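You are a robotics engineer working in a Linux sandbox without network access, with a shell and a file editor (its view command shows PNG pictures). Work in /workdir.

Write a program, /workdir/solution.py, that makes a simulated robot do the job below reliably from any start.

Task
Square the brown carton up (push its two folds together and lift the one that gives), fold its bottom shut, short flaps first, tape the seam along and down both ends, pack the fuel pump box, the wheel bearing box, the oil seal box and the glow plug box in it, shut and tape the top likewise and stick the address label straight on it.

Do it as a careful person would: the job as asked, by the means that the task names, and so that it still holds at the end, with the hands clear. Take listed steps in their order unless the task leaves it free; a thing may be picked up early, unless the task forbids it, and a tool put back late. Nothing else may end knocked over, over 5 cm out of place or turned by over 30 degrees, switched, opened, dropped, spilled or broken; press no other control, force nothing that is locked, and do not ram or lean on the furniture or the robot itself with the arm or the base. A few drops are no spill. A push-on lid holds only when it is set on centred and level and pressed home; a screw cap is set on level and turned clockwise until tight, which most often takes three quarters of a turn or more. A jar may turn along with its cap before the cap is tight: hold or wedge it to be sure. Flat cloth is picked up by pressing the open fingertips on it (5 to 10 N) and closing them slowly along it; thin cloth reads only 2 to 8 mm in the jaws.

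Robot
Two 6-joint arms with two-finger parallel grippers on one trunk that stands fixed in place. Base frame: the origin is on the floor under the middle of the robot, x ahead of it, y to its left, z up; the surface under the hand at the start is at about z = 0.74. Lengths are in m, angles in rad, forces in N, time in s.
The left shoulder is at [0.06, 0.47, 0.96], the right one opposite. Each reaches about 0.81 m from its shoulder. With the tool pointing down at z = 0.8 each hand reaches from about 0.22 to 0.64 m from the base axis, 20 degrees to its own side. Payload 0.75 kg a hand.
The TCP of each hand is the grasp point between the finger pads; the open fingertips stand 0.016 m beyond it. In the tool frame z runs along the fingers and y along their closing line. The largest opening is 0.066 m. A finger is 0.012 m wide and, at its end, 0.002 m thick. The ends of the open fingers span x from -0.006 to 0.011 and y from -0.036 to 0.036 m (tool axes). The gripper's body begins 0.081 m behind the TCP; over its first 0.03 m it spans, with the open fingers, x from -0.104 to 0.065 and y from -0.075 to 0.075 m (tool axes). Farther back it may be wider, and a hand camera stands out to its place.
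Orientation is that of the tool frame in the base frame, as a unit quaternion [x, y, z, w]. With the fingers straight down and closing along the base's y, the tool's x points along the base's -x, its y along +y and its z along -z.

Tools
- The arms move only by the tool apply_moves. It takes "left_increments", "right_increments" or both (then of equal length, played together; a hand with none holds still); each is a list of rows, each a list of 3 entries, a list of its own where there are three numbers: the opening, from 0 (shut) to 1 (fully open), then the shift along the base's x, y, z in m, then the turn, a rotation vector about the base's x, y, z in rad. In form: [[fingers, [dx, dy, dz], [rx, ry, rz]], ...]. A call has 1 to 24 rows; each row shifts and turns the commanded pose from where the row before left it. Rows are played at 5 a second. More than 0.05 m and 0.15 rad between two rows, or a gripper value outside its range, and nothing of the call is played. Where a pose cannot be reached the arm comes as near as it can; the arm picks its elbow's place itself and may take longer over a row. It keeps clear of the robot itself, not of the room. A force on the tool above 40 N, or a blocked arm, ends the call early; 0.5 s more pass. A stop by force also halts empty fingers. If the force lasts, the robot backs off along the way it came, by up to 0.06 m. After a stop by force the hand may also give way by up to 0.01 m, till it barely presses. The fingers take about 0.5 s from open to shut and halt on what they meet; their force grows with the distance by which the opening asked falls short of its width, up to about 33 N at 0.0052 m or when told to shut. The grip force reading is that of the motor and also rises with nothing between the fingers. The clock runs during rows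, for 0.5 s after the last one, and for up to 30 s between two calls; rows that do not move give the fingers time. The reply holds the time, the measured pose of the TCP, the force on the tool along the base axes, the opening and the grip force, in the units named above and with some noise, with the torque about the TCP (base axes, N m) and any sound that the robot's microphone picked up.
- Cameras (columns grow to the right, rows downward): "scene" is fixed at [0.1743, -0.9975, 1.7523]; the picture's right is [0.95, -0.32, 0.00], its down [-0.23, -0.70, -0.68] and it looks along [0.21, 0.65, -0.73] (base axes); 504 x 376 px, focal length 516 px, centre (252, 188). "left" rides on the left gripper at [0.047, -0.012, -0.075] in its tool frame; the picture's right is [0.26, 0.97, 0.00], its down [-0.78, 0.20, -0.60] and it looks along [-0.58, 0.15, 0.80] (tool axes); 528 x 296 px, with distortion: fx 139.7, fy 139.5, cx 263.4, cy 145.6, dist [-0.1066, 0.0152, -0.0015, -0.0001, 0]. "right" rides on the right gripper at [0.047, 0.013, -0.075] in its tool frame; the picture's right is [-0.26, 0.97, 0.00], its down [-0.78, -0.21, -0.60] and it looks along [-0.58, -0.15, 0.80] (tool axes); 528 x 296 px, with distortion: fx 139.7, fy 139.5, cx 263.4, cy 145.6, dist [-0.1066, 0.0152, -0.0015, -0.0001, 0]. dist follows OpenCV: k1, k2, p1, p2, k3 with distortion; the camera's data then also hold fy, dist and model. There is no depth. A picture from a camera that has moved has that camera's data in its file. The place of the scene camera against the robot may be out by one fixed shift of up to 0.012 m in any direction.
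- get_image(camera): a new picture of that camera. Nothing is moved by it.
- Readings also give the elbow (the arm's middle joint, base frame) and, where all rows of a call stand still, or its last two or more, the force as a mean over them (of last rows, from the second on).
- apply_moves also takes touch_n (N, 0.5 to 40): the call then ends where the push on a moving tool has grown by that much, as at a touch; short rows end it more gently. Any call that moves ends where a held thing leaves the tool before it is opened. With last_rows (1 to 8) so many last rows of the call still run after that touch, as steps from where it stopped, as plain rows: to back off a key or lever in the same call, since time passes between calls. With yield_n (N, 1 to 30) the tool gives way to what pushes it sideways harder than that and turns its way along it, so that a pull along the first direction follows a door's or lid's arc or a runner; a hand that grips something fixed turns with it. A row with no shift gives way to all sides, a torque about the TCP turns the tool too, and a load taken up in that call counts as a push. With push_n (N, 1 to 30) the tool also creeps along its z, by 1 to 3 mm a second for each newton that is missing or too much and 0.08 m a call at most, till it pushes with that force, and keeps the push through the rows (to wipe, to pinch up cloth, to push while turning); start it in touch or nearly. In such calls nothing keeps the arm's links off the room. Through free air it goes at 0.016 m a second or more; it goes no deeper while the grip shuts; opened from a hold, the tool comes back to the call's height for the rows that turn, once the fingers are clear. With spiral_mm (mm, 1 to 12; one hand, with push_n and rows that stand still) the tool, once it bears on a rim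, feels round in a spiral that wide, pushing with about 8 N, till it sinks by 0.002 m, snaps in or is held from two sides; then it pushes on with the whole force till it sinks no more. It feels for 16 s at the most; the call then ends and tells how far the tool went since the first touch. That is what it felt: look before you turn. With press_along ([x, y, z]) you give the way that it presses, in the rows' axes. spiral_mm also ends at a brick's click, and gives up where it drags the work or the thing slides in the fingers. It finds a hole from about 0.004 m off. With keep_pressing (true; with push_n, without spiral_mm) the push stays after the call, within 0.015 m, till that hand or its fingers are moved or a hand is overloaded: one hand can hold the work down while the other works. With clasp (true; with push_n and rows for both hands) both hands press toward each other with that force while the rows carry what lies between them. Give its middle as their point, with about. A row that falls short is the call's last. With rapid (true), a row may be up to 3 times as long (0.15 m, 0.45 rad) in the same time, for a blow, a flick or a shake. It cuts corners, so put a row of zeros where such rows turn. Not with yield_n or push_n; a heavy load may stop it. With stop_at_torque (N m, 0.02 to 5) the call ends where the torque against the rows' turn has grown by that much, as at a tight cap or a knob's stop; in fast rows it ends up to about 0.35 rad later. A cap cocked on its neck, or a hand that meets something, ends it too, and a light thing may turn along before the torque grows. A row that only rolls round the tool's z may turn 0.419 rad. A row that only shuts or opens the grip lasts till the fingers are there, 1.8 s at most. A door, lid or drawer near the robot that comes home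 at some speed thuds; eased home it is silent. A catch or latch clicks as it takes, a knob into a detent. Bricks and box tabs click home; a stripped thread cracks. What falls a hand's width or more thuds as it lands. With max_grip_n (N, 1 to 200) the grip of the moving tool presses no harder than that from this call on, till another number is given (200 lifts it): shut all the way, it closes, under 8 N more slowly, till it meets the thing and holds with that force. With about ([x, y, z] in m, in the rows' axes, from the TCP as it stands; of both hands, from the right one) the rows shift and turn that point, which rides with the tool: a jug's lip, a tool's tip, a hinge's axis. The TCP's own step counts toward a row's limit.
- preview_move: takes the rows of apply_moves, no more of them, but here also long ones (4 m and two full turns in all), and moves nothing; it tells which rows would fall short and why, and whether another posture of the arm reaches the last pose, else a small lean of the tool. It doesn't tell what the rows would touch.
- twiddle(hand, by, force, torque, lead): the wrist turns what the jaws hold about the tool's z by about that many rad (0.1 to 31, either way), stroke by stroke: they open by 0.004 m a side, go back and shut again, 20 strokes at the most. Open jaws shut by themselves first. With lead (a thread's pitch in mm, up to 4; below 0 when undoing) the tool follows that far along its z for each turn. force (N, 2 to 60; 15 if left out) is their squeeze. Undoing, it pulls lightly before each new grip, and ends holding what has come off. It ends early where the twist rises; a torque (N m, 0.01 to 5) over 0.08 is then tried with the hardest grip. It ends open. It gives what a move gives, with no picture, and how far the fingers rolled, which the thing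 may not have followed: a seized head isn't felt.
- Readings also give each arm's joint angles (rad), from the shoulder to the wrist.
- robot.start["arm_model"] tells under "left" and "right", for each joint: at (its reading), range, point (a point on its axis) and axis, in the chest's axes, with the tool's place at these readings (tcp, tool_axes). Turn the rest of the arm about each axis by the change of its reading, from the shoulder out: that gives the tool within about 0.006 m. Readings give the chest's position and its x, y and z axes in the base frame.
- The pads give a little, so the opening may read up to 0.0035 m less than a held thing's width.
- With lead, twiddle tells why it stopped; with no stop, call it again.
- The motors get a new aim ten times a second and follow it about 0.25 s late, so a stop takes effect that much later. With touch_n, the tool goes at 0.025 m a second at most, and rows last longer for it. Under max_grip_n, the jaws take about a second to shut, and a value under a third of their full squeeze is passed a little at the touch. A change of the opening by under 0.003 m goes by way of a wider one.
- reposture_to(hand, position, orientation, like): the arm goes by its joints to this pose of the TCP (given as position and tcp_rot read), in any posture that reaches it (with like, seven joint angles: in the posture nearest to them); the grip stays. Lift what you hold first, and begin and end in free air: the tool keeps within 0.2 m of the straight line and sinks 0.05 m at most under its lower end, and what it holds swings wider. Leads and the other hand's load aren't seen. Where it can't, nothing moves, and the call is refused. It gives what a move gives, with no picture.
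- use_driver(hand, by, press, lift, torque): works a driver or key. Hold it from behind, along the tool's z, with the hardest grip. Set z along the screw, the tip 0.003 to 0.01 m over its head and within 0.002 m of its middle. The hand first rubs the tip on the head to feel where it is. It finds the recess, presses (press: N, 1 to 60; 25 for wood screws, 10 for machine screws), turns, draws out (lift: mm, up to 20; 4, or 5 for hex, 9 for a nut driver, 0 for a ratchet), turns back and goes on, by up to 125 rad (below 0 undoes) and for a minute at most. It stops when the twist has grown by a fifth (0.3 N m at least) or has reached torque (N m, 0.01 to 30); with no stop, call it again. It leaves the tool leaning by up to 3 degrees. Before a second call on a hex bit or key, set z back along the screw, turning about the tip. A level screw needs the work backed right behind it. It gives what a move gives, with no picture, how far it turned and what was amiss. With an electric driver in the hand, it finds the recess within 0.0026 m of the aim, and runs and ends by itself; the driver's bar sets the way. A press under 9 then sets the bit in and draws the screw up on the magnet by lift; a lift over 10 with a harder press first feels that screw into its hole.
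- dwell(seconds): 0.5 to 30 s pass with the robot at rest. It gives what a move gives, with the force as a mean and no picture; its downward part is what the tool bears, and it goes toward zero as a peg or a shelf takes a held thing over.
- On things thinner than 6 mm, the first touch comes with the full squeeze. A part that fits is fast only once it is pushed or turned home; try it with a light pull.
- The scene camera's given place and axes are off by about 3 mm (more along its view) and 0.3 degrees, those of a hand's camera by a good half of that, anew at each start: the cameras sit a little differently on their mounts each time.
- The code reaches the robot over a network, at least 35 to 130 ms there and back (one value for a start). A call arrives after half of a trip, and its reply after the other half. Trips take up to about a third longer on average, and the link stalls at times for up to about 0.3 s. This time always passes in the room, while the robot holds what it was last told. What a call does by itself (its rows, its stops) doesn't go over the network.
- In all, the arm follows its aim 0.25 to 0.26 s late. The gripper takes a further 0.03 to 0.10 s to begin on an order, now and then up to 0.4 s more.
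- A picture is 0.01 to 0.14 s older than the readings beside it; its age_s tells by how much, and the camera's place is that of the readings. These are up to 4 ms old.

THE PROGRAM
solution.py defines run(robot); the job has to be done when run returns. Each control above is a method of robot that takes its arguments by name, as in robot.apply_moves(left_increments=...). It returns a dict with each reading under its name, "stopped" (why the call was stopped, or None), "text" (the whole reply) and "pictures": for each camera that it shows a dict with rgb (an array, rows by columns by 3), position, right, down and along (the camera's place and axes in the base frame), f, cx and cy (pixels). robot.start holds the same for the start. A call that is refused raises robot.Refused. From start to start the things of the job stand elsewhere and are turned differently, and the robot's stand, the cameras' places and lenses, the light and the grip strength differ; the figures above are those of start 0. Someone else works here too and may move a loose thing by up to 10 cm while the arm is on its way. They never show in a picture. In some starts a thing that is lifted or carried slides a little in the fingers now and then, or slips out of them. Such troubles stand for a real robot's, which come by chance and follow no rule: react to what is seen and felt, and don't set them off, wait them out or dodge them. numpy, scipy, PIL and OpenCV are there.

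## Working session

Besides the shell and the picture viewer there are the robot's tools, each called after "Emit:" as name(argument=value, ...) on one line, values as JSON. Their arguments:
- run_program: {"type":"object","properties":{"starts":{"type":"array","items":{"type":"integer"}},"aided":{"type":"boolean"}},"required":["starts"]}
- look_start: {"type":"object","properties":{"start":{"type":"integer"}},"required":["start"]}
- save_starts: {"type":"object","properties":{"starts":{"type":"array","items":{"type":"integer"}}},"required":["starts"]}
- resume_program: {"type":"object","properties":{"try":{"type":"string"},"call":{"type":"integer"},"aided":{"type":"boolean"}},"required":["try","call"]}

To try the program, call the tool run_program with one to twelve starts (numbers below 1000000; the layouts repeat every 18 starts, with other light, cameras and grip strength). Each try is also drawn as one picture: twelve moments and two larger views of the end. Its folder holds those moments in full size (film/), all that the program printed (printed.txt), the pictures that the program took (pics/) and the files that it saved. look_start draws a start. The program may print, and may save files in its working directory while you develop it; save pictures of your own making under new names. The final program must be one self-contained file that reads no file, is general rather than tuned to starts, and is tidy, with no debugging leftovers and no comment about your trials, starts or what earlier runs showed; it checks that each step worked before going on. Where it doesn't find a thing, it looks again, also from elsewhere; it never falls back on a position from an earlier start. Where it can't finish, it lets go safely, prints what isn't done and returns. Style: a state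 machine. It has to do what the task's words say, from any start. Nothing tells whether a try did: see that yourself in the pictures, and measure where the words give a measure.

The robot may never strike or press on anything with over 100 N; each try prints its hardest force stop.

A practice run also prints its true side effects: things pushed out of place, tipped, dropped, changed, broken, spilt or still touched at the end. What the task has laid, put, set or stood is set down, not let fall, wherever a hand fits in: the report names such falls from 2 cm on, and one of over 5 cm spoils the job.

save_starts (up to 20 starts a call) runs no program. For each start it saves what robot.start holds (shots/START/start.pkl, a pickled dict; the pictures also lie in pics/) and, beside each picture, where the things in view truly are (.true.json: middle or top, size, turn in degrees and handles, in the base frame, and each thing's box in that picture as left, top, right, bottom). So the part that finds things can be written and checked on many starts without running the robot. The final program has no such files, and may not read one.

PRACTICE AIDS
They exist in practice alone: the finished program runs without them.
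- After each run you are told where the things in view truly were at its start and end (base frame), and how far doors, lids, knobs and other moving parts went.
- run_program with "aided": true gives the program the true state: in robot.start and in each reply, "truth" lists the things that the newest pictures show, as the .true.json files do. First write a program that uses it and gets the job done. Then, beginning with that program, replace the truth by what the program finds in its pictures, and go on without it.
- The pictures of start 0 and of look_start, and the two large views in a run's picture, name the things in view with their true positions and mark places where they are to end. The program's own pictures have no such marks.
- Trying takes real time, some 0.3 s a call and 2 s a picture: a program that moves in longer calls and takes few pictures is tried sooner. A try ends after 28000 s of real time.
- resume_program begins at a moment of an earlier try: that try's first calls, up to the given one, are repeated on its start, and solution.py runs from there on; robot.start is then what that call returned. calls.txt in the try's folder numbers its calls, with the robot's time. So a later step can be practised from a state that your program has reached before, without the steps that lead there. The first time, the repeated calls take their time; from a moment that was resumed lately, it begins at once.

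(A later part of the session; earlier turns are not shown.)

```bash
cd /workdir; cat src/30_vision.py src/40_things.py
```

```text
# ---------------------------------------------------------------- fitting shapes to pictures

class Unknown:
    """Numbers to be estimated, with what is believed of them beforehand."""

    def __init__(self, value, spread=0.0):
        self.x = np.array(value, float)
        self.believe(spread)

    def believe(self, spread):
        self.mean, self.spread = self.x.copy(), np.broadcast_to(spread, self.x.shape).astype(float)


@lru_cache
def pixel_rays(lens, width, height):
    """Unit rays, in the camera's axes, of every second pixel."""
    fx, fy, cx, cy, k1, k2 = lens[:6]
    x, y = np.meshgrid((np.arange(0, width, 2) + 0.5 - cx) / fx, (np.arange(0, height, 2) + 0.5 - cy) / fy)
    true, seen = np.linspace(0, 3, 300), np.hypot(x, y) + 1e-9
    scale = np.interp(seen, true * (1 + k1 * true ** 2 + k2 * true ** 4), true) / seen
    rays = np.dstack([x * scale, y * scale, np.ones_like(x)])
    return (rays / norm(rays, axis=2, keepdims=True)).astype(np.float32)


class Shot:
    """One picture. Its camera's frame follows the calibration."""

    def __init__(self, picture, mount, balls, arm=None):
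        self.rgb = np.asarray(picture["rgb"], np.uint8)
        self.size = vec(*self.rgb.shape[1::-1])
        self.given = pose(picture["position"], np.column_stack([picture[k] for k in ("right", "down", "along")]))
        self.lens = (picture["f"], picture.get("fy", picture["f"]), picture["cx"], picture["cy"],
                     *picture.get("dist", [0] * 5)[:4])
        self.mount, self.side = mount, arm and arm.side
        self.unknowns = [mount]
        if arm:
            self.q, self.offsets, self.play = arm.read_q, arm.offsets, Unknown(np.zeros(6), JOINT_PLAY)
            self.given = inv(forward(arm.side, self.q)) @ self.given
            self.unknowns += [self.offsets, self.play]
        image = self.rgb.astype(np.float32)
        self.smooth = cv2.GaussianBlur(image, (0, 0), 0.6)
        self.level = cv2.GaussianBlur(image.mean(2), (0, 0), 2.5) + 25
        self.hsv = cv2.cvtColor(self.smooth / 255, cv2.COLOR_RGB2HSV)
        self.robot = self.robot_depth(balls)

    def frame(self):
        frame = self.given @ pose(self.mount.x[:3], spin(self.mount.x[3:]))
        return forward(self.side, self.q + self.offsets.x + self.play.x) @ frame if self.side else frame

    def pixels(self, local):
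        """Pixels of points that are given in the camera's axes."""
        fx, fy, cx, cy, k1, k2, p1, p2 = self.lens
        depth = np.maximum(local[..., 2], 1e-4)
        x, y = local[..., 0] / depth, local[..., 1] / depth
        r2 = np.minimum(x * x + y * y, 30)
        gain = 1 + k1 * r2 + k2 * r2 * r2
        return np.stack([(x * gain + 2 * p1 * x * y + p2 * (r2 + 2 * x * x)) * fx + cx,
                         (y * gain + 2 * p2 * x * y + p1 * (r2 + 2 * y * y)) * fy + cy], -1)

    def project(self, points):
        return self.pixels(apply(inv(self.frame()), points))

    @staticmethod
    def sample(image, pixels):
        grid = np.asarray(pixels, np.float32).reshape(-1, pixels.shape[-2], 2)
        values = cv2.remap(image, grid, None, cv2.INTER_LINEAR, borderMode=cv2.BORDER_REPLICATE)
        return values.reshape(pixels.shape[:-1] + image.shape[2:])

    def robot_depth(self, balls):
        """For each pixel, how far away the robot is if that is what it shows."""
        rays = pixel_rays(self.lens, *self.size)
        depth = np.full(rays.shape[:2], 9.0, np.float32)
        for centre, radius in zip(apply(inv(self.frame()), balls[:, :3]), balls[:, 3]):
            distance = norm(centre)
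            if distance > radius * 1.05:
                cone = min(np.arcsin(radius / distance) * 1.5 + 0.03, 1.5)
                hit = rays @ (centre / distance).astype(np.float32) > np.cos(cone)
                depth[hit] = np.minimum(depth[hit], distance)
        depth = cv2.resize(depth, self.rgb.shape[1::-1], interpolation=cv2.INTER_NEAREST)
        colourful = np.ptp(self.smooth, axis=2) > 24
        grey = ((self.hsv[..., 2] < 0.45) & ~colourful).astype(np.uint8)
        grey = cv2.dilate(cv2.morphologyEx(grey, cv2.MORPH_OPEN, np.ones((3, 3))), np.ones((7, 7)))
        return np.where(grey > 0, depth, np.float32(9))

    def shows(self, local, pixels):
        """Whether points lie in the picture and in front of the robot."""
        inside = (pixels > 2).all(-1) & (pixels < self.size - 3).all(-1) & (local[..., 2] > 0.015)
        return inside & (self.sample(self.robot, pixels) > norm(local, axis=-1))

    def colour(self, name):
        """From 0 to 1, how well each pixel matches a named colour."""
        match = 1.0
        for channel, (low, high, soft) in enumerate(COLOURS[name]):
            off = self.hsv[..., channel] - (low + high) / 2
            off = wrap(off) if channel == 0 else off
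            match = match * np.clip(((high - low) / 2 - np.abs(off)) / soft + 0.5, 0, 1)
        return match.astype(np.float32)

    def look_at(self, image, points):
        """An image's values at points of the room, and which of the points can be seen."""
        local = apply(inv(self.frame()), points)
        pixels = self.pixels(local)
        return self.sample(image, pixels), self.shows(local, pixels)


JOINT_PLAY = rad(vec(0.12, 0.1, 0.12, 0.3, 0.3, 0.25))
ANY_HUE = (-400, 400, 1)
COLOURS = {"red": ((-15, 12, 5), (0.33, 2, 0.15), (0.2, 2, 0.1)),
           "orange": ((20, 40, 4), (0.72, 2, 0.08), (0.45, 2, 0.15)),
           "yellow": ((42, 65, 5), (0.4, 2, 0.15), (0.4, 2, 0.15)),
           "green": ((90, 170, 15), (0.25, 2, 0.12), (0.12, 2, 0.08)),
           "blue": ((200, 245, 10), (0.38, 2, 0.15), (0.18, 2, 0.1)),
           "tan": ((28, 46, 4), (0.2, 0.68, 0.08), (0.5, 2, 0.2)),
           "brown": ((12, 46, 5), (0.3, 0.85, 0.1), (0.15, 2, 0.1)),
           "white": (ANY_HUE, (-1, 0.2, 0.08), (0.6, 2, 0.15)),
           "dark": (ANY_HUE, (-1, 2, 0.1), (-1, 0.33, 0.12))}


def hidden(eye, points, faces):
    """Which points lie behind one of the faces (each a corner and two sides)."""
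    corner, a, b = faces[:, 0], faces[:, 1], faces[:, 2]
    normal, rays = np.cross(a, b), points - eye
    depth = ((corner - eye) * normal).sum(1) / (rays @ normal.T + 1e-15)
    behind = (depth > 0) & (depth < 1 - 0.004 / norm(rays, axis=1, keepdims=True))
    for dual in (np.cross(b, normal), np.cross(normal, a)):
        dual = dual / (normal * normal).sum(1, keepdims=True)
        share = ((eye - corner) * dual).sum(1) + depth * (rays @ dual.T)
        behind &= (share > 0) & (share < 1)
    return behind.any(1)


def slopes(function, unknowns, free):
    """The derivatives of a function by all free numbers; it depends on the given unknowns only."""
    value = function()
    result = np.zeros((len(free),) + value.shape)
    for row, (unknown, index) in enumerate(free):
        if unknown in unknowns:
            unknown.x[index] += 1e-5
            result[row] = (function() - value) / 1e-5
            unknown.x[index] -= 1e-5
    return value, result


class Evidence:
    """The contrast across each visible piece of edge, and how the free numbers move that piece.

    Steps of the free numbers are counted in units of their spread."""
    PITCH = 0.5

    def __init__(self, things, shots, unknowns, reach, others=()):
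        self.free = [(u, i) for u in unknowns for i in np.flatnonzero(u.spread)]
        self.spread = vec(*[u.spread[i] for u, i in self.free])
        self.start = vec(*[u.x[i] - u.mean[i] for u, i in self.free]) / self.spread
        self.offsets = np.arange(-reach, reach + 0.01, self.PITCH)
        shapes = [slopes(thing.edges, [thing], self.free) for thing in things]
        edges, motion = np.concatenate([s[0] for s in shapes]), np.concatenate([s[1] for s in shapes], 1)
        faces = np.concatenate([thing.faces() for thing in (*things, *others)])
        parts = [self.measure(shot, edges, motion, faces) for shot in shots]
        self.shot = np.repeat(np.arange(len(shots)), [len(part[0]) for part in parts])
        self.edge, self.pixels, self.slope, self.contrast = (np.concatenate(p) for p in zip(*parts))
        self.slope *= self.spread

    def measure(self, shot, edges, motion, faces):
        view, swing = slopes(lambda: inv(shot.frame()), shot.unknowns, self.free)
        share = np.linspace(0, 1, 61)[1::2]
        points = edges[:, None, 0] + share[:, None] * (edges[:, None, 1] - edges[:, None, 0])
        local = apply(view, points)
        pixels = shot.pixels(local)
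        run = np.cumsum(norm(np.gradient(pixels, axis=1), axis=2), 1) / 3.5 + 0.5
        edge, at = np.nonzero((np.diff(np.floor(run), axis=1, prepend=0) > 0) & shot.shows(local, pixels))
        seen = ~hidden(place(shot.frame()), points[edge, at], faces)
        edge, at = edge[seen], at[seen]
        points, local, pixels = points[edge, at], local[edge, at], pixels[edge, at]
        if not len(edge):
            return edge, pixels, np.zeros((0, len(self.free))), np.zeros((0, len(self.offsets)))
        lens = np.stack([shot.pixels(local + d * 1e-5) - pixels for d in (X, Y, Z)], -1) / 1e-5
        along = np.einsum("nij,nj->ni", lens, (edges[edge, 1] - edges[edge, 0]) @ axes(view).T)
        along /= norm(along, axis=1, keepdims=True) + 1e-12
        across = along[:, ::-1] * [-1, 1]
        weight = share[at, None]
        moves = (motion[:, edge, 0] * (1 - weight) + motion[:, edge, 1] * weight) @ axes(view).T
        moves += np.einsum("fij,nj->fni", swing[:, :3, :3], points) + swing[:, None, :3, 3]
        slope = np.einsum("ni,nij,fnj->nf", across, lens, moves, optimize=True)
        steps = np.arange(self.offsets[0] - 1, self.offsets[-1] + 1.01, self.PITCH)
        line = pixels[:, None] + across[:, None] * steps[:, None]
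        profile = sum(shot.sample(shot.smooth, line + along[:, None] * k) for k in (-3, -1, 1, 3)) / 4
        change, line = profile[:, 4:] - profile[:, :-4], line[:, 2:-2]
        tint = change - change.mean(2, keepdims=True)
        contrast = (norm(change, axis=2) + 2 * norm(tint, axis=2)) / shot.sample(shot.level, line)
        around = cv2.blur(contrast, (15, 1), borderType=cv2.BORDER_REFLECT)
        contrast = contrast ** 2 / (contrast ** 2 + (0.08 + 1.2 * around) ** 2)
        return edge, pixels, slope, np.where(shot.shows(local[:, None], line), contrast, 0.2)

    def score(self, steps, contrast):
        index = np.rint(steps @ self.slope.T / self.PITCH).astype(int) + len(self.offsets) // 2
        values = contrast[np.arange(len(contrast)), np.clip(index, 0, len(self.offsets) - 1)]
        return values.sum(1) - 1.5 * ((self.start + steps) ** 2).sum(1)

    def search(self, width):
        """The best step that a random search finds."""
        random, count = np.random.default_rng(0), len(self.free)
        contrast = cv2.GaussianBlur(cv2.dilate(self.contrast, np.ones((1, 3))), (7, 1), 1.5)
        contrast[:, [0, -1]] = 0.15
        steps = random.normal(size=(3000, count)) * width * random.random((3000, 1)) ** 0.5
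        steps[0] = 0
        for _ in range(14):
            best = steps[np.argsort(-self.score(steps, contrast))[:25]]
            noise = random.normal(size=(600, count)) * width * 0.05 ** random.random((600, 1))
            noise *= random.random((600, count)) < random.uniform(0.1, 0.8, (600, 1))
            steps = np.vstack([best, np.repeat(best, 24, 0) + noise])
        return best[0]

    def polish(self, step):
        """The step that lays the edges on the nearest ridges of contrast."""
        ridges = self.contrast ** 4
        for blur in np.geomspace(1.5, 0.7, 10):
            near = ridges * np.exp(-0.5 * ((self.offsets - (self.slope @ step)[:, None]) / blur) ** 2)
            total = near.sum(1) + 1e-9
            weighted = self.slope.T * (0.5 * total / (total + 0.1))
            step = np.linalg.solve(weighted @ self.slope + np.eye(len(step)),
                                   weighted @ (near @ self.offsets / total) - self.start)
        return step

    def take(self, step):
        for (unknown, index), change in zip(self.free, step * self.spread):
            unknown.x[index] += change

    def support(self):
        """For each piece of edge, the contrast right at it."""
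        return self.contrast[:, np.abs(self.offsets) < 0.9].max(1)


def fit(things, shots, unknowns, reaches=(16, 8), others=()):
    """Adjusts the unknowns till the things' edges lie on those in the pictures."""
    for stage, reach in enumerate((*reaches, 5)):
        evidence = Evidence(things, shots, unknowns, reach, others)
        if len(evidence.edge):
            step = evidence.search(0.4 ** stage) if stage < len(reaches) else np.zeros(len(evidence.free))
            evidence.take(evidence.polish(step))
    return Evidence(things, shots, [], 5, others)


# ---------------------------------------------------------------- the things of the job

BENCH = 0.74
BOXES = {"fuel pump box": ("red", (0.085, 0.052, 0.04)),
         "wheel bearing box": ("blue", (0.056, 0.056, 0.024)),
         "oil seal box": ("green", (0.052, 0.052, 0.032)),
         "glow plug box": ("yellow", (0.095, 0.028, 0.028))}


def block_faces(frame, size):
    sides = (axes(frame) * size).T
    corner = place(frame) - sides.sum(0) / 2
    return np.array([(corner + sides[i] * k, sides[i - 1], sides[i - 2]) for i in range(3) for k in (0, 1)])


def block_edges(frame, size):
    sides = (axes(frame) * size).T
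    corner = place(frame) - sides.sum(0) / 2
    return np.array([corner + sides[i - 1] * j + sides[i - 2] * k + np.outer((0, 1), sides[i])
                     for i in range(3) for j in (0, 1) for k in (0, 1)])


def distance_to(blocks):
    """A function that gives for points how far they are from the nearest block."""
    views, halves = np.array([inv(b[0]) for b in blocks]), np.array([b[1] / 2 for b in blocks])

    def distance(points):
        over = np.abs(np.einsum("bij,nj->nbi", views[:, :3, :3], points) + views[:, :3, 3]) - halves
        return (norm(np.maximum(over, 0), axis=2) + np.minimum(over.max(2), 0)).min(1)

    return distance


def outline(corners):
    return np.stack([corners, np.roll(corners, -1, 0)], 1)


def circle(centre, radius, count=14):
    return outline(np.array([centre + heading(360 * k / count) * radius for k in range(count)]))


def patch(width, depth, centre=(0, 0), count=4):
    """Points all over a rectangle."""
    share = (np.arange(count) + 0.5) / count - 0.5
    return np.array([(a * width, b * depth) for a in share for b in share]) + centre


def border(width, depth, centre=(0, 0), count=5):
    """Points along the sides of a rectangle."""
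    share = np.linspace(-0.5, 0.5, count)
    return np.array([(a * width, b * depth) for a in share for b in share if 0.5 in (abs(a), abs(b))]) + centre


class Thing(Unknown):
    """Something that stands on a level surface: its numbers are x, y and its turn.

    parts: middle and size of the blocks that cover it.
    probes: colour, height, points and weight of the spots by which it is recognised."""
    symmetry, parts, probes = 360, (), ()

    def __init__(self, name):
        super().__init__(np.zeros(3))
        self.name, self.floor, self.found = name, BENCH, False

    def frame(self):
        return pose((*self.x[:2], self.floor), yawed(self.x[2]))

    def blocks(self):
        return [(self.frame() @ pose(centre), vec(*size)) for centre, size in self.parts]

    def edges(self):
        return np.concatenate([block_edges(*block) for block in self.blocks()])

    def faces(self):
        return np.concatenate([block_faces(*block) for block in self.blocks()])


class Box(Thing):
    def __init__(self, name):
        super().__init__(name)
        colour, size = BOXES[name]
        self.size, self.parts = vec(*size), [((0, 0, size[2] / 2), size)]
        self.symmetry = 90 if size[0] == size[1] else 180
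        self.probes = [(colour, size[2] * 0.7, patch(*size[:2]), 1.3),
                       (colour, size[2] * 0.7, border(size[0] + 0.024, size[1] + 0.024), -1.0)]


class FlatCarton(Thing):
    """x runs from the fold of the upper short wall to the other fold, y toward the top flaps."""
    parts = [((0, 0, 0.0045), (0.367, 0.2516, 0.009))]
    probes = [("tan", 0.008, np.vstack([patch(0.33, 0.2), border(0.35, 0.23, count=8)]), 1.0),
              ("tan", 0.008, border(0.4, 0.28, count=8), -1.0)]

    def edges(self):
        top = outline(np.array([(-0.1835, -0.1258, 0.0065), (0.184, -0.1258, 0.014),
                                (0.184, 0.1258, 0.014), (-0.1835, 0.1258, 0.0065)]))
        slots = [[(x, k * 0.052, 0.01), (x, k * 0.123, 0.01)] for x in (-0.0375, -0.0313) for k in (1, -1)]
        return apply(self.frame(), np.concatenate([top, top * FLAT, slots]))

    def faces(self):
        return block_faces(self.frame() @ pose(Z * 0.003), vec(0.367, 0.25, 0.006))


class Feeder(Thing):
    """The label on its feeder. The origin lies under the label's middle; its free edge is at -y."""
    LABEL = vec(0.076, 0.114)
    HEIGHT = 0.075
    parts = [((0, 0.03, 0.036), (0.119, 0.106, 0.072)), ((0, 0, HEIGHT), (*LABEL, 0.001))]
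    probes = [("white", HEIGHT, patch(*LABEL), 1.0), ("white", HEIGHT, border(0.1, 0.14), -1.0),
              ("dark", 0.07, np.vstack([patch(0.01, 0.06, (x, 0)) for x in (-0.05, 0.05)]), 0.3)]

    def edges(self):
        label = np.array([(i, j, 0) for i, j in ((1, 1), (1, -1), (-1, -1), (-1, 1))]) * (*self.LABEL, 0) / 2
        casing = np.delete(block_edges(*self.blocks()[0]), 2, 0)
        return np.concatenate([casing, apply(self.frame(), outline(label + Z * self.HEIGHT))])


class Leaflet(Thing):
    """A sheet that leans back toward +y."""
    parts = [((0, 0.0126 * k, 0.022 + 0.044 * k), (0.42, 0.193 - 0.0252 * k, 0.044)) for k in range(6)]
    SHEET = np.array([(-0.21, -0.0965, 0), (0.21, -0.0965, 0), (0.21, 0.055, 0.262), (-0.21, 0.055, 0.262)])
    probes = [("white", 0.015, patch(0.41, 0, (0, -0.089), 6), 0.5),
              ("white", 0.13, patch(0.41, 0, (0, -0.021), 6), 0.5),
              ("brown", 0.0, patch(0.41, 0.02, (0, -0.115), 6), 0.5),
              ("white", 0.03, np.array([(-0.24, -0.08), (0.24, -0.08)]), -0.4)]

    def edges(self):
        return apply(self.frame(), outline(self.SHEET))

    def faces(self):
        a, b, _, d = apply(self.frame(), self.SHEET)
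        return np.array([(a, b - a, d - a)])


class Gun(Thing):
    """The tape gun on its side: x runs to its nose, and the roller stands out toward -y."""
    HANDLE, ROLL, ROLLER = vec(-0.0865, -0.017, 0.029), vec(0.0378, 0.009, 0.029), vec(0.142, -0.051, 0.029)
    parts = [(HANDLE, (0.129, 0.0215, 0.031)), (ROLL, (0.11, 0.11, 0.05)), ((0.125, -0.035, 0.029), (0.058, 0.056, 0.056))]
    probes = [("red", 0.04, patch(0.12, 0.014, HANDLE[:2]), 0.5), ("red", 0.054, patch(0.04, 0.04, ROLL[:2]), 0.4),
              ("orange", 0.053, circle(ROLL, 0.047)[:, 0, :2], 0.4), ("red", 0.04, border(0.15, 0.06, HANDLE[:2]), -0.4)]

    def edges(self):
        rings = [circle(self.ROLL + Z * 0.024, 0.055), circle(self.ROLL + Z * 0.024, 0.0377)]
        return np.concatenate([block_edges(*self.blocks()[0]), apply(self.frame(), np.concatenate(rings))])

    def faces(self):
        core = block_faces(self.frame() @ pose(self.ROLL), vec(0.085, 0.085, 0.046))
        return np.concatenate([block_faces(*self.blocks()[0]), core])


LEFT, NEAR, RIGHT, FAR = range(4)
UPPER, LOWER = 0, 1
LENGTH, WIDTH, CARD, FLAP = 0.22, 0.15, 0.0035, 0.076
HINGES = vec(0.0505, 0.047, 0.0505, 0.047)


class Carton(Unknown):
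    """The carton as four hinged walls with eight flaps.

    Its x runs along the LEFT wall toward the NEAR one, its z toward the UPPER flaps.
    Numbers: a shift and a turn of its frame, the angle between LEFT and FAR, the flaps' angles."""
    name, floor = "carton", None

    def __init__(self, frame, corner):
        super().__init__(np.r_[np.zeros(6), corner, np.zeros(8)])
        self.base = frame

    def frame(self):
        return turned(shifted(self.base, self.x[:3]), spin(rad(self.x[3:6])), place(self.base) + self.x[:3])

    def put(self, frame):
        self.base, self.x[:6] = frame, 0

    @property
    def flaps(self):
        return self.x[7:].reshape(2, 4)

    def walls(self):
        """For each wall its middle, its direction, its outward normal and its length."""
        frame, slant = self.frame(), heading(self.x[6])
        along = np.array([X, slant, -X, -slant]) @ axes(frame).T
        out = np.cross(along, frame[:3, 2])
        lengths = vec(LENGTH, WIDTH, LENGTH, WIDTH)
        middles = place(frame) + np.roll(along * lengths[:, None], 1, 0) / 2 + out * CARD / 2
        return middles, along, out, lengths

    def flap_point(self, wall, reach=FLAP, along=0.0, angle=None, end=UPPER):
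        middles, directions, out, _ = self.walls()
        up = self.frame()[:3, 2] * (1 - 2 * end)
        angle = rad(self.flaps[end, wall] if angle is None else angle)
        return (middles[wall] + directions[wall] * along + up * HINGES[wall]
                + (up * np.cos(angle) - out[wall] * np.sin(angle)) * reach)

    def faces(self):
        middles, along, out, lengths = self.walls()
        up, angles = self.frame()[:3, 2], rad(self.flaps)[..., None]
        full, narrow = along * (lengths[:, None] + CARD), along * (lengths[:, None] - 0.004)
        faces = [np.stack([middles - full / 2 - np.outer(HINGES, up), full, np.outer(HINGES, up) * 2], 1)]
        for end, way in enumerate((up, -up)):
            reach = (way * np.cos(angles[end]) - out * np.sin(angles[end])) * FLAP
            faces.append(np.stack([middles - narrow / 2 + np.outer(HINGES, way), narrow, reach], 1))
        return np.concatenate(faces)

    def edges(self):
        """Four wall corners, then for each flap its hinge, its two sides and its rim."""
        corner, a, b = self.faces().swapaxes(0, 1)
        sides = [(corner, corner + a), (corner, corner + b), (corner + a, corner + a + b), (corner + b, corner + a + b)]
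        sides = np.array(sides).transpose(2, 0, 1, 3)
        return np.concatenate([sides[:4, 1], sides[4:].reshape(-1, 2, 3)])

    def blocks(self):
        corner, a, b = self.faces().swapaxes(0, 1)
        frames = [pose(c + (p + q) / 2, np.column_stack([unit(p), unit(q), unit(np.cross(p, q))]))
                  for c, p, q in zip(corner, a, b)]
        return [(frame, vec(norm(p), norm(q), 0.008)) for frame, p, q in zip(frames, a, b)]


def top_view(shots, colour, grid):
    """How much of a colour the pictures show at each point of a grid."""
    values, seen = np.array([shot.look_at(shot.colour(colour), grid) for shot in shots], np.float32).swapaxes(0, 1)
    return ((values * seen).sum(0) + 0.05) / (seen.sum(0) + 0.2)


def bench_edge(shots):
    """The x of the bench's near edge."""
    x, y = np.meshgrid(np.arange(0.12, 0.4, 0.003), np.linspace(-0.5, 0.15, 60))
    grid = np.dstack([x, y, np.full_like(x, BENCH)])
    values, seen = np.array([shot.look_at(shot.colour("brown"), grid) for shot in shots], float).swapaxes(0, 1)
    return x[0, np.argmax(np.cumsum(((0.45 - values) * seen).sum((0, 1))))]


def sightings(thing, shots, others, centre, radius, cell=0.004):
    """For each turn of a thing, the place where its colours suit best, the best first."""
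    steps = np.arange(-radius - 0.25, radius + 0.25, cell)
    x, y = np.meshgrid(centre[0] + steps[(centre[0] + steps > 0.05) & (centre[0] + steps < 1.0)], centre[1] + steps)
    views = [top_view(shots, colour, np.dstack([x, y, np.full_like(x, thing.floor + height)]))
             for colour, height, _, _ in thing.probes]
    allowed = (np.hypot(x - centre[0], y - centre[1]) < radius) & (x > 0.2) & (x < 0.92)
    for frame, size in (block for other in others if other.floor == thing.floor for block in other.blocks()):
        local = apply(inv(frame), np.dstack([x, y, x]))
        allowed &= (np.abs(local[..., :2]) > size[:2] / 2 + min(thing.parts[0][1][:2]) * 0.4).any(2)
    found = []
    for turn in np.arange(0, thing.symmetry, 6.0):
        match = 0
        for view, (_, _, points, weight) in zip(views, thing.probes):
            cells = np.rint(points @ yawed(turn)[:2, :2].T / cell).astype(int)
            half = np.abs(cells).max()
            kernel = np.zeros((2 * half + 1,) * 2, np.float32)
            np.add.at(kernel, (cells[:, 1] + half, cells[:, 0] + half), weight / len(cells))
            match = match + cv2.filter2D(view, -1, kernel, borderType=cv2.BORDER_REPLICATE)
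        best = np.argmax(np.where(allowed, match, -9))
        found.append((float(match.flat[best]), vec(x.flat[best], y.flat[best], turn)))
    return sorted(found, key=lambda sighting: -sighting[0])


def locate(thing, shots, others=(), centre=(0.5, -0.15), radius=0.62):
    """Finds a thing by its colours and lays it on its edges. Tells whether it was found."""
    before, trials = thing.x.copy(), []
    apart = 20 if isinstance(thing, Box) else 100
    for match, x in sightings(thing, shots, others, centre, radius):
        if match > 0.35 and len(trials) < 6 and all(abs(wrap(x[2] - t[1], thing.symmetry)) > apart for t in trials):
            thing.x = x.copy()
            thing.believe(vec(0.008, 0.008, 8 if isinstance(thing, Box) else 4))
            support = fit([thing], shots, [thing], (10,), others).support()
            trials.append((min(match, 1) ** 0.25 * support.sum() / (len(support) + 5), x[2], thing.x.copy()))
    thing.quality, _, x = max(trials, key=lambda trial: trial[0], default=(0, 0, before))
    thing.x = x if thing.quality > 0.33 else before
    return thing.quality > 0.33


def calibrate(rig, things, shots):
    """Finds the things, and with them the errors of the joints' readings and of the cameras' mounts."""
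    carton, scene = things[0], [shot for shot in shots if not shot.side]
    hands = [shot for shot in shots if shot.side]
    carton.found = locate(carton, scene) or locate(carton, hands)
    if not carton.found:
        return
    carton.believe(vec(0.012, 0.012, 1))
    for arm in rig.arms:
        fit([carton], [shot for shot in hands if shot.side == arm.side], [carton, arm.offsets], (26, 12))
    plays, offsets = [shot.play for shot in hands], [arm.offsets for arm in rig.arms]
    fit([carton], hands, [carton, *offsets], (14,))
    fit([carton], scene, [rig.mounts["scene"]], (14,))
    for thing in things[1:]:
        thing.found = locate(thing, shots, [other for other in things if other.found and other is not thing])
    known = [thing for thing in things if thing.found]
    for thing in known:
        thing.believe(vec(0.02, 0.02, 5))
    fit(known, shots, [*known, *offsets], (8,))
    for _ in range(3):
        evidence = fit(known, shots, [*known, *offsets, *plays, *rig.mounts.values()], ())
    return evidence
```

```bash
cd /workdir; cat src/50_motion.py
```

```text
# ---------------------------------------------------------------- moving

STIFFNESS = vec(115, 240, 240, 75, 150, 30)          # N m / rad
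FRICTION = rad(vec(0.27, 0.62, 0.45, 0.22, 0.25, 0.25))
UNBORNE = (4.9, 4.0, 3.0)                            # weight that sags elbow, wrist and tool
STAND = (pose((-0.11, 0, 0.6)), vec(0.56, 1.4, 0.47))


class Trouble(Exception):
    """A step did not work."""


class Arm:
    """One arm, in true coordinates: its readings corrected by the calibration."""

    def __init__(self, rig, side):
        self.rig, self.side = rig, side
        self.offsets = Unknown(np.zeros(6), rad(vec(1.2, 0.6, 0.6, 2.5, 1.8, 1.8)))
        self.trend, self.trim, self.friction = np.zeros(6), np.zeros(6), FRICTION
        self.grip = 1.0
        self.cargo = np.zeros((0, 4))                # balls that cover what is held, tool axes
        self.loads = {}                              # name: (force on the hand, point in tool axes)

    def read(self, reply):
        self.read_q = np.delete(reply[self.side + "_joint angles"], 2)
        self.width = reply[self.side + "_gripper_width"]
        self.force = np.array(reply[self.side + "_contact_force"])

    def rest(self):
        """Takes the place where the arm is as its aim."""
        self.aim_q, self.command = self.q, forward(self.side, self.read_q)

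    @property
    def q(self):
        return self.read_q + self.offsets.x

    @property
    def frame(self):
        return forward(self.side, self.q)

    @property
    def aim(self):
        return forward(self.side, self.aim_q)

    def take(self, points, radius):
        """Notes that the hand now carries something that balls round these points cover."""
        self.cargo = np.column_stack([apply(inv(self.frame), points), np.full(len(points), radius)])

    def release(self, opening):
        self.cargo, self.loads = self.cargo[:0], {}
        self.fingers(opening)

    def balls(self, q):
        held = np.column_stack([apply(forward(self.side, q), self.cargo[:, :3]), self.cargo[:, 3]])
        return np.vstack([body(self.side, q, self.width), held])

    def order(self, q):
        """The command under which the soft joints come to rest at these angles."""
        self.trend = np.clip(self.trend + (q - self.aim_q) / rad(0.25), -1, 1)
        self.aim_q = q
        tool, points, lines = chain(self.side, q)
        forces = [(-Z * weight, point, joints)
                  for weight, point, joints in zip(UNBORNE, (points[2], points[3], place(tool)), (2, 3, 6))]
        forces += [(force, apply(tool, point), 6) for force, point in self.loads.values()]
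        torque = sum((lines * np.cross(point - points, force)).sum(1) * (np.arange(6) < joints)
                     for force, point, joints in forces)
        return forward(self.side, q - self.offsets.x - torque / STIFFNESS + self.friction * self.trend + self.trim)

    def move(self, *frames, speed=0.1):
        self.rig.move({self: frames}, speed)

    def shift(self, shift, speed=0.1):
        self.move(shifted(self.aim, shift), speed=speed)

    def fingers(self, opening):
        self.grip = opening
        self.rig.play({self: [self.aim_q] * 2})

    def settle(self, along=None, tolerance=0.0012):
        """Trims the command till the arm is where it is meant to be, or so along one free direction."""
        for _ in range(4):
            shift, swing = difference(self.frame, self.aim)
            if along is not None:
                shift, swing = along * (shift @ along), np.zeros(3)
            if norm(shift) < tolerance and norm(swing) < 0.015:
                return
            _, points, lines = chain(self.side, self.q)
            rates = np.vstack([np.cross(lines, place(self.frame) - points).T, lines.T * 0.1])
            error = np.linalg.solve(rates.T @ rates + 1e-4 * np.eye(6), rates.T @ np.r_[shift, swing * 0.1])
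            error = np.clip(0.85 * error, -0.02, 0.02)
            self.trend = np.where(error * self.trend < -rad(0.12), -self.trend * 0.6, self.trend)
            friction = np.clip(self.friction + 0.4 * error * self.trend, 0.5 * FRICTION, 1.6 * FRICTION)
            self.trim += error - (friction - self.friction) * self.trend
            self.friction = friction
            self.rig.play({self: [self.aim_q]})

    def feel(self, direction, limit, force=4.0, step=0.003):
        """Steps on till something pushes back; tells whether it did."""
        self.shift(direction * step)
        free = min(-self.force @ direction, 3.0)
        for _ in range(int(limit / step)):
            if -self.force @ direction > free + force:
                return True
            self.shift(direction * step)
        return False

    def touch(self, direction, limit, what, force=4.0):
        if not self.feel(direction, limit, force):
            raise Trouble(f"the {self.side} hand did not meet {what}")

    def press(self, force, point=Z * FINGERTIP):
        """From now on the hand pushes with this force where it is aimed."""
        before = self.loads.get("press", (np.zeros(3),))[0]
        frames = []
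        for push in np.linspace(before, -np.asarray(force, float), 4)[1:]:
            self.loads["press"] = (push, point)
            frames.append(self.order(self.aim_q))
        self.rig.send({self: frames})

    def let_up(self, shift):
        """Ends a push and moves away."""
        if "press" in self.loads:
            self.press(np.zeros(3))
        self.shift(shift)

    def posture_for(self, frames, wrist=0):
        """The best posture in which to begin straight moves through the frames, and its merit.

        wrist: the side to which the wrist has to bend, if that matters; a load keeps it on its side."""
        wrist = wrist or self.aim_q[4] * len(self.cargo)

        def merit(q):
            flip = q[4] * self.aim_q[4] < 0
            room = leeway_along(self.side, q, frames[1:]) if q[4] * wrist >= 0 else -1
            return room if room < 0.03 else 1 + min(room, 0.3) - 0.01 * np.abs(q - self.aim_q).sum() - 0.05 * flip

        return max(((q, merit(q)) for q in postures(self.side, frames[0])), key=lambda c: c[1], default=(None, -1))

    def choose(self, plans):
        """Of several lists of frames, the one that the arm reaches best with room round its hand."""
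        gaps = self.surroundings()

        def merit(frames):
            q, merit = self.posture_for(frames)
            if merit < 1:
                return merit - 9
            gap = min(gaps(posture_near(self.side, frame, q))[0][:BULK].min() for frame in frames)
            return merit + 20 * min(gap, 0.02)

        return max(plans, key=merit)

    def travel(self, *frames, wrist=0):
        """Goes round all obstacles to the first frame, ready to pass through the others."""
        goal, merit = self.posture_for(frames, wrist)
        if merit < 0.03:
            raise Trouble(f"the {self.side} arm does not reach {place(frames[0]).round(2)}")
        self.trim, self.friction = np.zeros(6), FRICTION
        pace = 0.6 if len(self.cargo) else 1.0
        for q in self.route(self.aim_q, goal):
            if q[4] * self.aim_q[4] > 0 and min(abs(q[4]), abs(self.aim_q[4])) > 0.12:
                shift = norm(place(forward(self.side, q)) - place(self.aim))
                count = int(max(shift / 0.035, np.abs(q - self.aim_q).max() / 0.11) / pace) + 2
                self.rig.play({self: np.linspace(self.aim_q, q, count)[1:]})
            else:
                for part in np.linspace(self.aim_q, q, int(np.abs(q - self.aim_q).max() / 1.2) + 2)[1:]:
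                    self.reposture(part)

    def reposture(self, q):
        self.command = self.order(q)
        try:
            self.rig.read(self.rig.robot.reposture_to(
                hand=self.side, position=place(self.command).tolist(),
                orientation=Rotation.from_matrix(axes(self.command)).as_quat().tolist(),
                like=np.insert(q - self.offsets.x, 2, 0).tolist()))
        except self.rig.robot.Refused as refusal:
            self.rest()
            raise Trouble(f"the {self.side} arm cannot change its posture: {refusal}") from refusal

    def surroundings(self):
        """A function that gives, for a posture, the gap round each ball of the arm."""
        distance = distance_to([STAND] + self.rig.obstacles())
        other = self.rig.left if self is self.rig.right else self.rig.right
        theirs = other.balls(other.q)

        def gaps(q):
            places, radii = np.hsplit(self.balls(q), [3])
            arm = (norm(places[:, None] - theirs[:, :3], axis=2) - theirs[:, 3]).min(1) - 0.01
            return np.min([distance(places), arm, places[:, 2] - BENCH], 0) - radii[:, 0], places

        return gaps

    def route(self, start, goal):
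        """Postures between which straight moves of the joints keep clear of everything."""
        gaps = self.surroundings()
        ends = [gaps(start), gaps(goal)]

        def clear(q):
            gap, places = gaps(q)
            needed = np.min([np.minimum(g.min() + 0.2 * norm(places - p, axis=1), g + 0.02) for g, p in ends], 0)
            return (gap > np.minimum(needed, 0.035) - 0.004).all()

        def joined(a, b):
            line = np.linspace(a, b, int((np.abs(b - a) * vec(50, 50, 40, 15, 20, 12)).max()) + 3)
            return all(clear(q) for q in line[np.argsort(np.arange(len(line)) % 6, kind="stable")])

        def length(*path):
            return norm(np.diff(path, axis=0) * vec(3, 3, 2, 1, 1, 0.6), axis=1).sum()

        if joined(start, goal):
            return [goal]
        random, pools = np.random.default_rng(0), ([start], [goal])
        for spread in (0.15, 0.25, 0.35, 0.5, 0.7, 0.9):
            for pool, a, b in zip(pools, (start, goal), (goal, start)):
                for _ in range(40):
                    q = a + (b - a) * random.random() ** 2 * 0.7
                    q += (random.normal(size=6) * vec(0.7, 0.7, 0.7, 1, 1, 1) - vec(0, 0.6, 0.3, 0, 0, 0)) * spread
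                    if leeway(q) > 0.13 and q[4] * a[4] > 0 and joined(a, q):
                        pool.append(q)
            pairs = sorted(((a, b) for a in pools[0] for b in pools[1]), key=lambda p: length(start, *p, goal))
            for a, b in pairs[:150]:
                if joined(a, b):
                    return [q for q in (a, b) if q is not start and q is not goal] + [goal]
        raise Trouble(f"no free way for the {self.side} arm")


class Rig:
    """The robot: two arms and three cameras."""

    def __init__(self, robot, obstacles):
        self.robot, self.obstacles = robot, obstacles
        self.left, self.right = self.arms = Arm(self, "left"), Arm(self, "right")
        self.mounts = {"scene": Unknown(np.zeros(6), vec(0.007, 0.007, 0.008, 0.005, 0.005, 0.005)),
                       "left": Unknown(np.zeros(6), vec(0.0012, 0.0012, 0.002, 0.003, 0.003, 0.003)),
                       "right": Unknown(np.zeros(6), vec(0.0012, 0.0012, 0.002, 0.003, 0.003, 0.003))}
        self.sounds = []
        self.read(robot.start)
        for arm in self.arms:
            arm.rest()

    def read(self, reply):
        for arm in self.arms:
            arm.read(reply)
        self.sounds += re.findall(r"\w+", " ".join(re.findall(r"heard: (.*)", reply["text"])))

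    def shot(self, camera, picture=None):
        picture = picture or self.robot.get_image(camera=camera)["pictures"][camera]
        balls = np.vstack([body(arm.side, arm.q, arm.width) for arm in self.arms])
        return Shot(picture, self.mounts[camera], balls, getattr(self, camera, None))

    def move(self, paths, speed=0.1):
        """Straight moves through frames; the hands pass their frames in step."""
        joints = {arm: [arm.aim_q] for arm in paths}
        for frames in zip(*paths.values()):
            lasts = [forward(arm.side, joints[arm][-1]) for arm in paths]
            count = max(len(between(a, b, speed / 5, min(speed, 0.12))) for a, b in zip(lasts, frames))
            for arm, last, frame in zip(paths, lasts, frames):
                shift, swing = difference(last, frame)
                for share in np.arange(1, count + 1) / count:
                    step = pose(place(last) + shift * share, spin(swing * share) @ axes(last))
                    q = posture_near(arm.side, step, joints[arm][-1])
                    if q is None or (q < LIMITS[0]).any() or (q > LIMITS[1]).any():
                        raise Trouble(f"the {arm.side} arm does not reach {place(step).round(2)}")
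                    joints[arm].append(q)
        self.play({arm: line[1:] for arm, line in joints.items()})

    def play(self, joints):
        self.send({arm: [arm.order(q) for q in line] for arm, line in joints.items()})

    def send(self, commands):
        rows = {arm.side + "_increments": [] for arm in commands}
        for frames in zip(*commands.values()):
            steps = [difference(arm.command, frame) for arm, frame in zip(commands, frames)]
            count = int(max(max(norm(shift) / 0.049, norm(swing) / 0.148) for shift, swing in steps)) + 1
            for arm, frame, (shift, swing), line in zip(commands, frames, steps, rows.values()):
                line += [[float(arm.grip), (shift / count).tolist(), (swing / count).tolist()]] * count
                arm.command = frame
        for first in range(0, len(line), 24):
            reply = self.robot.apply_moves(**{name: line[first:first + 24] for name, line in rows.items()})
            self.read(reply)
            if reply["stopped"] or "out of reach" in reply["text"]:
                for arm in commands:
                    arm.rest()
                raise Trouble(f"a move was cut short: {reply['stopped'] or 'out of reach'}")
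```

```bash
cd /workdir; cat src/60_job.py; cat dev/mk2.sh; cat dev/x3.py; ls dev
```

```text
# ---------------------------------------------------------------- the job

def tip_at(point, tool):
    """The frame that has the middle of the fingertips at a point."""
    return pose(point - tool[:, 2] * FINGERTIP, tool)


def lower_tip_at(point, tool, opening):
    """The frame that has the lower one of the open fingertips at a point."""
    return tip_at(point + tool[:, 1] * np.sign(tool[2, 1]) * opening * OPENING / 2, tool)


def raised(frame, height):
    return shifted(frame, Z * height)


def level(points, height):
    return np.column_stack([points, np.full(len(points), height)])


def carton_axes(turn, rise):
    """The carton's axes with its length along an azimuth and its UPPER flaps raised out of the level."""
    return yawed(turn) @ spin(X * rad(90 - rise))


def into_flap(carton, slant):
    """Tool axes for a pinch on an UPPER long flap, from the carton's axes."""
    along, across, up = carton.T
    return facing(pointing(-up * np.cos(rad(slant)) - along * np.sin(rad(slant)), across), -along)


SURVEY = {"right": [((0.38, -0.50, 0.98), (0, 0, 0)), ((0.44, -0.42, 0.93), (-40, 15, 0))],
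          "left": [((0.38, 0.16, 0.98), (0, 0, 0)), ((0.30, 0.22, 0.92), (-20, 30, 0)),
                   ((0.38, 0.02, 0.94), (-60, 40, 0)), ((0.36, 0.0, 1.0), (-70, 45, -90)),
                   ((0.40, 0.08, 0.92), (-90, 0, 0))],
          "right again": [((0.40, -0.22, 1.02), (0, 0, 0)), ((0.38, -0.04, 0.93), (30, 10, 0)),
                          ((0.34, -0.14, 0.94), (60, 45, 0)), ((0.42, -0.28, 0.98), (150, 15, 0)),
                          ((0.30, -0.32, 0.94), (20, 35, 0))]}
HOOK = vec(0.012, -0.1258, 0)          # where, on the flat carton, a finger first meets its rim
SHOWN = pose((0.31, -0.2, 1.07), into_flap(carton_axes(-135, 50), 25))
COURSE = 150                           # the azimuth of the carton's length while it is worked on
UNSEEN = [(pose((0.5, 0, 0.77)), vec(0.7, 1.6, 0.1)), (pose((0.72, -0.2, 0.87)), vec(0.3, 0.8, 0.28))]


class Job:
    """The state machine. Each state is a method that does a step, checks it and names the next."""

    def __init__(self, robot):
        self.rig = Rig(robot, self.obstacles)
        self.left, self.right = self.rig.arms
        self.flat, self.gun, self.leaflet = FlatCarton("brown carton"), Gun("tape gun"), Leaflet("leaflet")
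        self.feeder, self.boxes = Feeder("address label"), [Box(name) for name in BOXES]
        self.things = [self.flat, self.gun, self.leaflet, self.feeder, *self.boxes]
        self.carton, self.in_hand = None, set()

    def standing(self):
        """Everything that stands about and is not in a hand."""
        things = [thing for thing in self.things if thing.found] + [self.carton] * bool(self.carton)
        return [thing for thing in things if thing not in self.in_hand]

    def obstacles(self):
        return [block for thing in self.standing() for block in thing.blocks()] or UNSEEN

    def park(self, arm):
        """Takes an arm aside, to where it least hides the middle of the bench from the scene camera."""
        def hiding(frame):
            q, merit = arm.posture_for([frame])
            balls = body(arm.side, q, OPENING) if merit > 1 else np.array([[*self.eye, 1.0]])
            lines = np.linspace(self.eye, np.column_stack([patch(0.3, 0.5, (0.42, -0.1)), np.full(16, 0.82)]), 40)
            return (norm(lines[:, :, None] - balls[:, :3], axis=3) < balls[:, 3] + 0.02).any((0, 2)).sum()

        side = -SIDES[arm.side]
        places = [(0.36, 0.27, 1.03), (0.33, 0.45, 1.03), (0.3, 0.62, 1.03), (0.45, 0.35, 1.08)]
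        frames = [pose((x, y * side, z), leaning(azimuth(vec(x, y * side, 0) - SHOULDERS[arm.side]), 10))
                  for x, y, z in places]
        arm.travel(min(frames, key=hiding))

    def look(self, *cameras):
        return [self.rig.shot(camera) for camera in cameras]

    def room(self, *ignored):
        """A function that gives for points how far they are from the things on the bench."""
        return distance_to([block for thing in self.standing() if thing not in ignored for block in thing.blocks()])

    def find_again(self, thing, *cameras):
        """Looks where a thing is now; tells how far it is from where it was."""
        before, shots = thing.x.copy(), self.look(*cameras)
        others = [other for other in self.standing() if other is not thing]
        if not (locate(thing, shots, others, before, 0.13) or locate(thing, shots, others)):
            raise Trouble(f"the {thing.name} is not in sight")
        thing.x[2] = before[2] + wrap(thing.x[2] - before[2], thing.symmetry)
        return norm(thing.x[:2] - before[:2])

    def follow(self, *cameras, shift=0.008, turn=2.5, corner=0.0, flaps=0.0, aloft=False):
        """Lays the carton's model on new pictures."""
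        carton, shots = self.carton, self.look(*cameras)
        carton.put(carton.frame())
        carton.believe(np.r_[vec(1, 1, aloft) * shift, vec(aloft, aloft, 1) * turn, corner,
                             np.broadcast_to(flaps, 4), np.zeros(4)])
        others = [thing for thing in self.standing() if thing is not carton]
        fit([carton], shots, [carton], (14, 8), others)
        support = fit([carton], shots, [carton] + [shot.play for shot in shots if shot.side], (), others).support()
        carton.quality = support.sum() / (len(support) + 5)

    def survey(self):
        rig, start = self.rig, self.rig.robot.start["pictures"]
        self.eye = np.array(start["scene"]["position"])
        shots = [rig.shot("scene", start["scene"])]
        for name, views in SURVEY.items():
            arm = getattr(self, name.split()[0])
            arm.reposture(arm.aim_q)
            for where, how in views:
                arm.travel(pose(where, leaning(*how)))
                shots.append(rig.shot(arm.side))
            if name != "right":
                self.park(arm)
        shots.append(rig.shot("scene"))
        calibrate(rig, self.things, shots)
        self.edge = bench_edge([shots[0], shots[-1]])
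        for arm in rig.arms:
            arm.aim_q = arm.q
        return "lay_out"



    # -------- squaring the carton up

    def lay_out(self):
        """Drags the flat carton, if need be, to where the right hand has room at its near rim."""
        flat, arm, room = self.flat, self.right, self.room(self.flat)
        rim = level(border(*flat.parts[0][1][:2], count=25), 0.004)

        def after(change):
            return pose(place(flat.frame()) + vec(*change[:2], 0), yawed(flat.x[2] + change[2]))

        def cost(change):
            frame = after(change)
            cramped = (2 * max(max(0.325, self.edge + 0.025) - apply(frame, HOOK)[0], 0)
                       + max(norm((apply(frame, (-0.135, -0.06, 0)) - SHOULDERS["left"]) * FLAT) - 0.72, 0))
            crowded = max(0.006 - room(apply(frame, rim)).min(), 0) if any(change) else 0
            return norm(change[:2]) + 0.002 * abs(change[2]) + 0.05 * any(change) + 8 * cramped + 80 * crowded

        for _ in range(3):
            change = min(product(np.arange(-12, 25) * 0.005, np.arange(-4, 5) * 0.01, np.arange(-4, 5) * 3), key=cost)
            if not any(change):
                break
            grip = pose(Z * (0.0125 + FINGERTIP), leaning(90, 0))
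            arm.grip = 1.0
            arm.travel(raised(flat.frame() @ grip, 0.1), flat.frame() @ grip, after(change) @ grip)
            if self.find_again(flat, "right", "scene") > 0.012:
                continue
            arm.move(raised(flat.frame() @ grip, 0.01))
            arm.touch(-Z, 0.025, "the flat carton")
            arm.press(-Z * 4 + unit(vec(*change[:2], 1e-9)) * FLAT * 3)
            arm.move(raised(after(change) @ grip, place(arm.aim)[2] - place(after(change) @ grip)[2]), speed=0.05)
            arm.let_up(Z * 0.14)
            flat.x += change
            self.find_again(flat, "right", "scene")
        return "take_flap"

    def take_flap(self):
        """The left hand holds the flat carton down; the right one works a finger under its upper long flap."""
        flat, left, right = self.flat, self.left, self.right
        tool = into_flap(carton_axes(flat.x[2], 40), 25)

        def hook(along, depth, height):
            return lower_tip_at(apply(flat.frame(), HOOK + (along, depth, height)), tool, 0.45)

        def hold(x, y, toward, tilt):
            frame = tip_at(apply(flat.frame(), (x, y, 0.008)), leaning(toward, tilt))
            return [raised(frame, 0.1), raised(frame, -0.01)]

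        above, below = left.choose([hold(x, y, toward, tilt) for x, y in product((-0.075, -0.135), (0, -0.06))
                                    for toward, tilt in product((-45, -65, -85), (25, 35, 45, 55))])
        left.grip, right.grip = 1.0, 0.45
        left.travel(above, below)
        right.travel(hook(0, -0.005, 0.09), hook(0, -0.01, 0), hook(0.06, 0.02, 0.01), wrist=-1)
        if self.find_again(flat, "left", "right", "scene") > 0.015:
            return "lay_out"
        self.rig.move({left: [raised(below, 0.022)], right: [hook(0, -0.009, 0.01)]})
        left.touch(-Z, 0.03, "the flat carton")
        left.press(-Z * 10)
        right.settle()
        right.touch(-Z, 0.025, "the bench")
        floor = place(right.frame)[2] - place(hook(0, 0, 0))[2]
        right.move(hook(0, -0.009, floor + 0.001))
        inward = flat.frame()[:3, 1]
        right.touch(inward, 0.035, "the carton's rim", force=3)
        rim = (place(right.frame) - place(hook(0, 0, 0))) @ inward
        right.move(hook(0, rim + 0.008, floor + 0.007), speed=0.02)
        right.settle(Z)
        right.move(hook(-0.012, rim + 0.016, floor + 0.007), hook(0.062, rim + 0.028, floor + 0.008), speed=0.03)
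        right.grip = 0.0
        right.move(hook(0.062, rim + 0.012, floor + 0.014), speed=0.04)
        right.fingers(0.0)
        if not 0.0008 < right.width < 0.0048:
            raise Trouble("the right hand did not get hold of one flap alone")
        left.let_up(Z * 0.12)
        self.park(left)
        return "lift"

    def lift(self):
        right = self.right
        along, grip = self.flat.frame()[:3, 0], place(right.aim)
        flat = turned(self.flat.frame(), spin(along * rad(-32)), grip)
        right.take(apply(flat, level(patch(0.367, 0.25, count=6), 0.005)), 0.03)
        self.flat.found = False
        right.move(shifted(right.aim, vec(0.005, 0, 0.04)),
                   shifted(turned(right.aim, spin(along * rad(14)), grip), vec(0.005, 0, 0.15)), speed=0.07)
        right.travel(SHOWN)
        carton = self.carton = Carton(pose(place(SHOWN), carton_axes(-135, 43)), 5.5)
        carton.flaps[UPPER, RIGHT] = -7
        carton.put(shifted(carton.frame(), place(right.frame) - carton.flap_point(RIGHT, FLAP, 0.035)))
        self.follow("right", "left", "scene", shift=0.01, turn=4, corner=1.5, flaps=vec(0, 0, 4, 0), aloft=True)
        return "square_up"

    def square_up(self):
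        """With a long wall's flap in each hand, pushes the folds together till the carton stays square."""
        carton, left, right = self.carton, self.left, self.right

        def pinch(back):
            tool = into_flap(axes(carton.frame()) @ spin(X * rad(10)), -35)
            return pose(carton.flap_point(LEFT, FLAP, 0.055) - tool[:, 2] * back, tool)

        left.grip = 0.3
        left.travel(pinch(0.1), pinch(0))
        for back in (0.05, 0.035):
            left.move(pinch(back))
            self.follow("left", "right", "scene", shift=0.005, turn=2, corner=1, flaps=vec(0, 0, 3, 0), aloft=True)
        left.move(pinch(0.022))
        left.settle()
        left.move(pinch(-0.006), speed=0.04)
        left.fingers(0.0)
        if not 0.0008 < left.width < 0.0048:
            raise Trouble("the left hand did not get hold of the lower flap")
        start, frame, corner = {left: left.aim, right: right.aim}, axes(carton.frame()), carton.x[6]

        def shear(angles):
            shifts = [frame @ (heading(angle) - heading(corner)) * WIDTH for angle in angles]
            self.rig.move({left: [shifted(start[left], -shift * 0.3) for shift in shifts],
                           right: [shifted(start[right], shift * 0.7) for shift in shifts]}, speed=0.07)
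            return shifts[-1]

        shear(np.linspace(corner, 142, 18)[1:])
        shift = shear(np.linspace(142, 88, 8)[1:])
        left.fingers(0.35)
        away = -frame[:, 2] * 0.03
        self.rig.move({left: [shifted(left.aim, -left.aim[:3, 2] * 0.03)], right: [shifted(right.aim, away)]})
        carton.x[6] = 86
        carton.put(shifted(carton.frame(), shift * 0.2 + away))
        self.follow("left", "right", "scene", shift=0.01, turn=3, corner=5, flaps=vec(0, 0, 3, 0), aloft=True)
        self.park(left)
        return "stand_up"

    def workplace(self):
        """The middle of the carton while it is worked on: on the bench, with room round it and for the gun."""
        room = self.room(self.carton)
        walls = level(border(LENGTH, WIDTH, count=8), BENCH + 0.02) @ yawed(COURSE).T
        roll = heading(COURSE) * -0.2 + Z * (BENCH + 0.1)

        def cost(middle):
            return (norm(middle - vec(0.39, -0.2, 0)) + 6 * max(self.edge + 0.115 - middle[0], 0)
                    + 3 * max(0.06 - room(walls + middle).min(), 0) + 4 * max(0.075 - room([roll + middle])[0], 0))

        return min(level(patch(0.1, 0.1, (0.385, -0.21), 20), 0), key=cost)

    def stand_up(self):
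        """Stands the carton on its top flaps."""
        carton, arm = self.carton, self.right
        goal = pose(self.workplace() + Z * (BENCH + HINGES[LEFT] + FLAP), yawed(COURSE + (90 - carton.x[6]) * 0.5))
        for height in (0.09, 0.018):
            hold = inv(arm.frame) @ carton.frame()
            arm.move(raised(goal, height) @ inv(hold))
            carton.put(arm.frame @ hold)
            self.follow("right", "left", "scene", shift=0.006, turn=3, corner=2, flaps=vec(0, 0, 3, 0), aloft=True)
        arm.move(raised(goal, 0.004) @ inv(inv(arm.frame) @ carton.frame()), speed=0.04)
        arm.touch(-Z, 0.025, "the bench", force=3)
        arm.release(0.45)
        arm.shift(-arm.aim[:3, 2] * 0.07)
        carton.put(goal)
        self.follow("right", "left", "scene", corner=2, flaps=vec(0, 0, 3, 0))
        return "fold_short"
#!/bin/bash
# mk2.sh exp.py [try call]
cd /workdir; cat src/[0-9]*.py dev/harness.py dev/$1 > solution.py; python3 -m py_compile solution.py
if [ -n "$2" ]; then echo "$2 $3" > dev/resume.txt; else rm -f dev/resume.txt; fi
def run(robot): steps(robot,verbose=('take_flap',))
cam.py
dry.py
dry2.py
e1.py
e2.py
e3.py
e4.py
e5.py
e6.py
e7.py
e8.py
f1.py
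f2.py
f3.py
g1.py
g2.py
g3.py
g4.py
g5.py
g6.py
g7.py
harness.py
kin.py
last.sh
layouts.py
lib0.py
lib1.py
mk.sh
mk2.sh
off.py
offl.py
pnp.py
s1.py
s2.py
s3.py
show.sh
shown.sh
tile.py
vis0.py
world.pkl
x1.py
x2.py
x3.py
```

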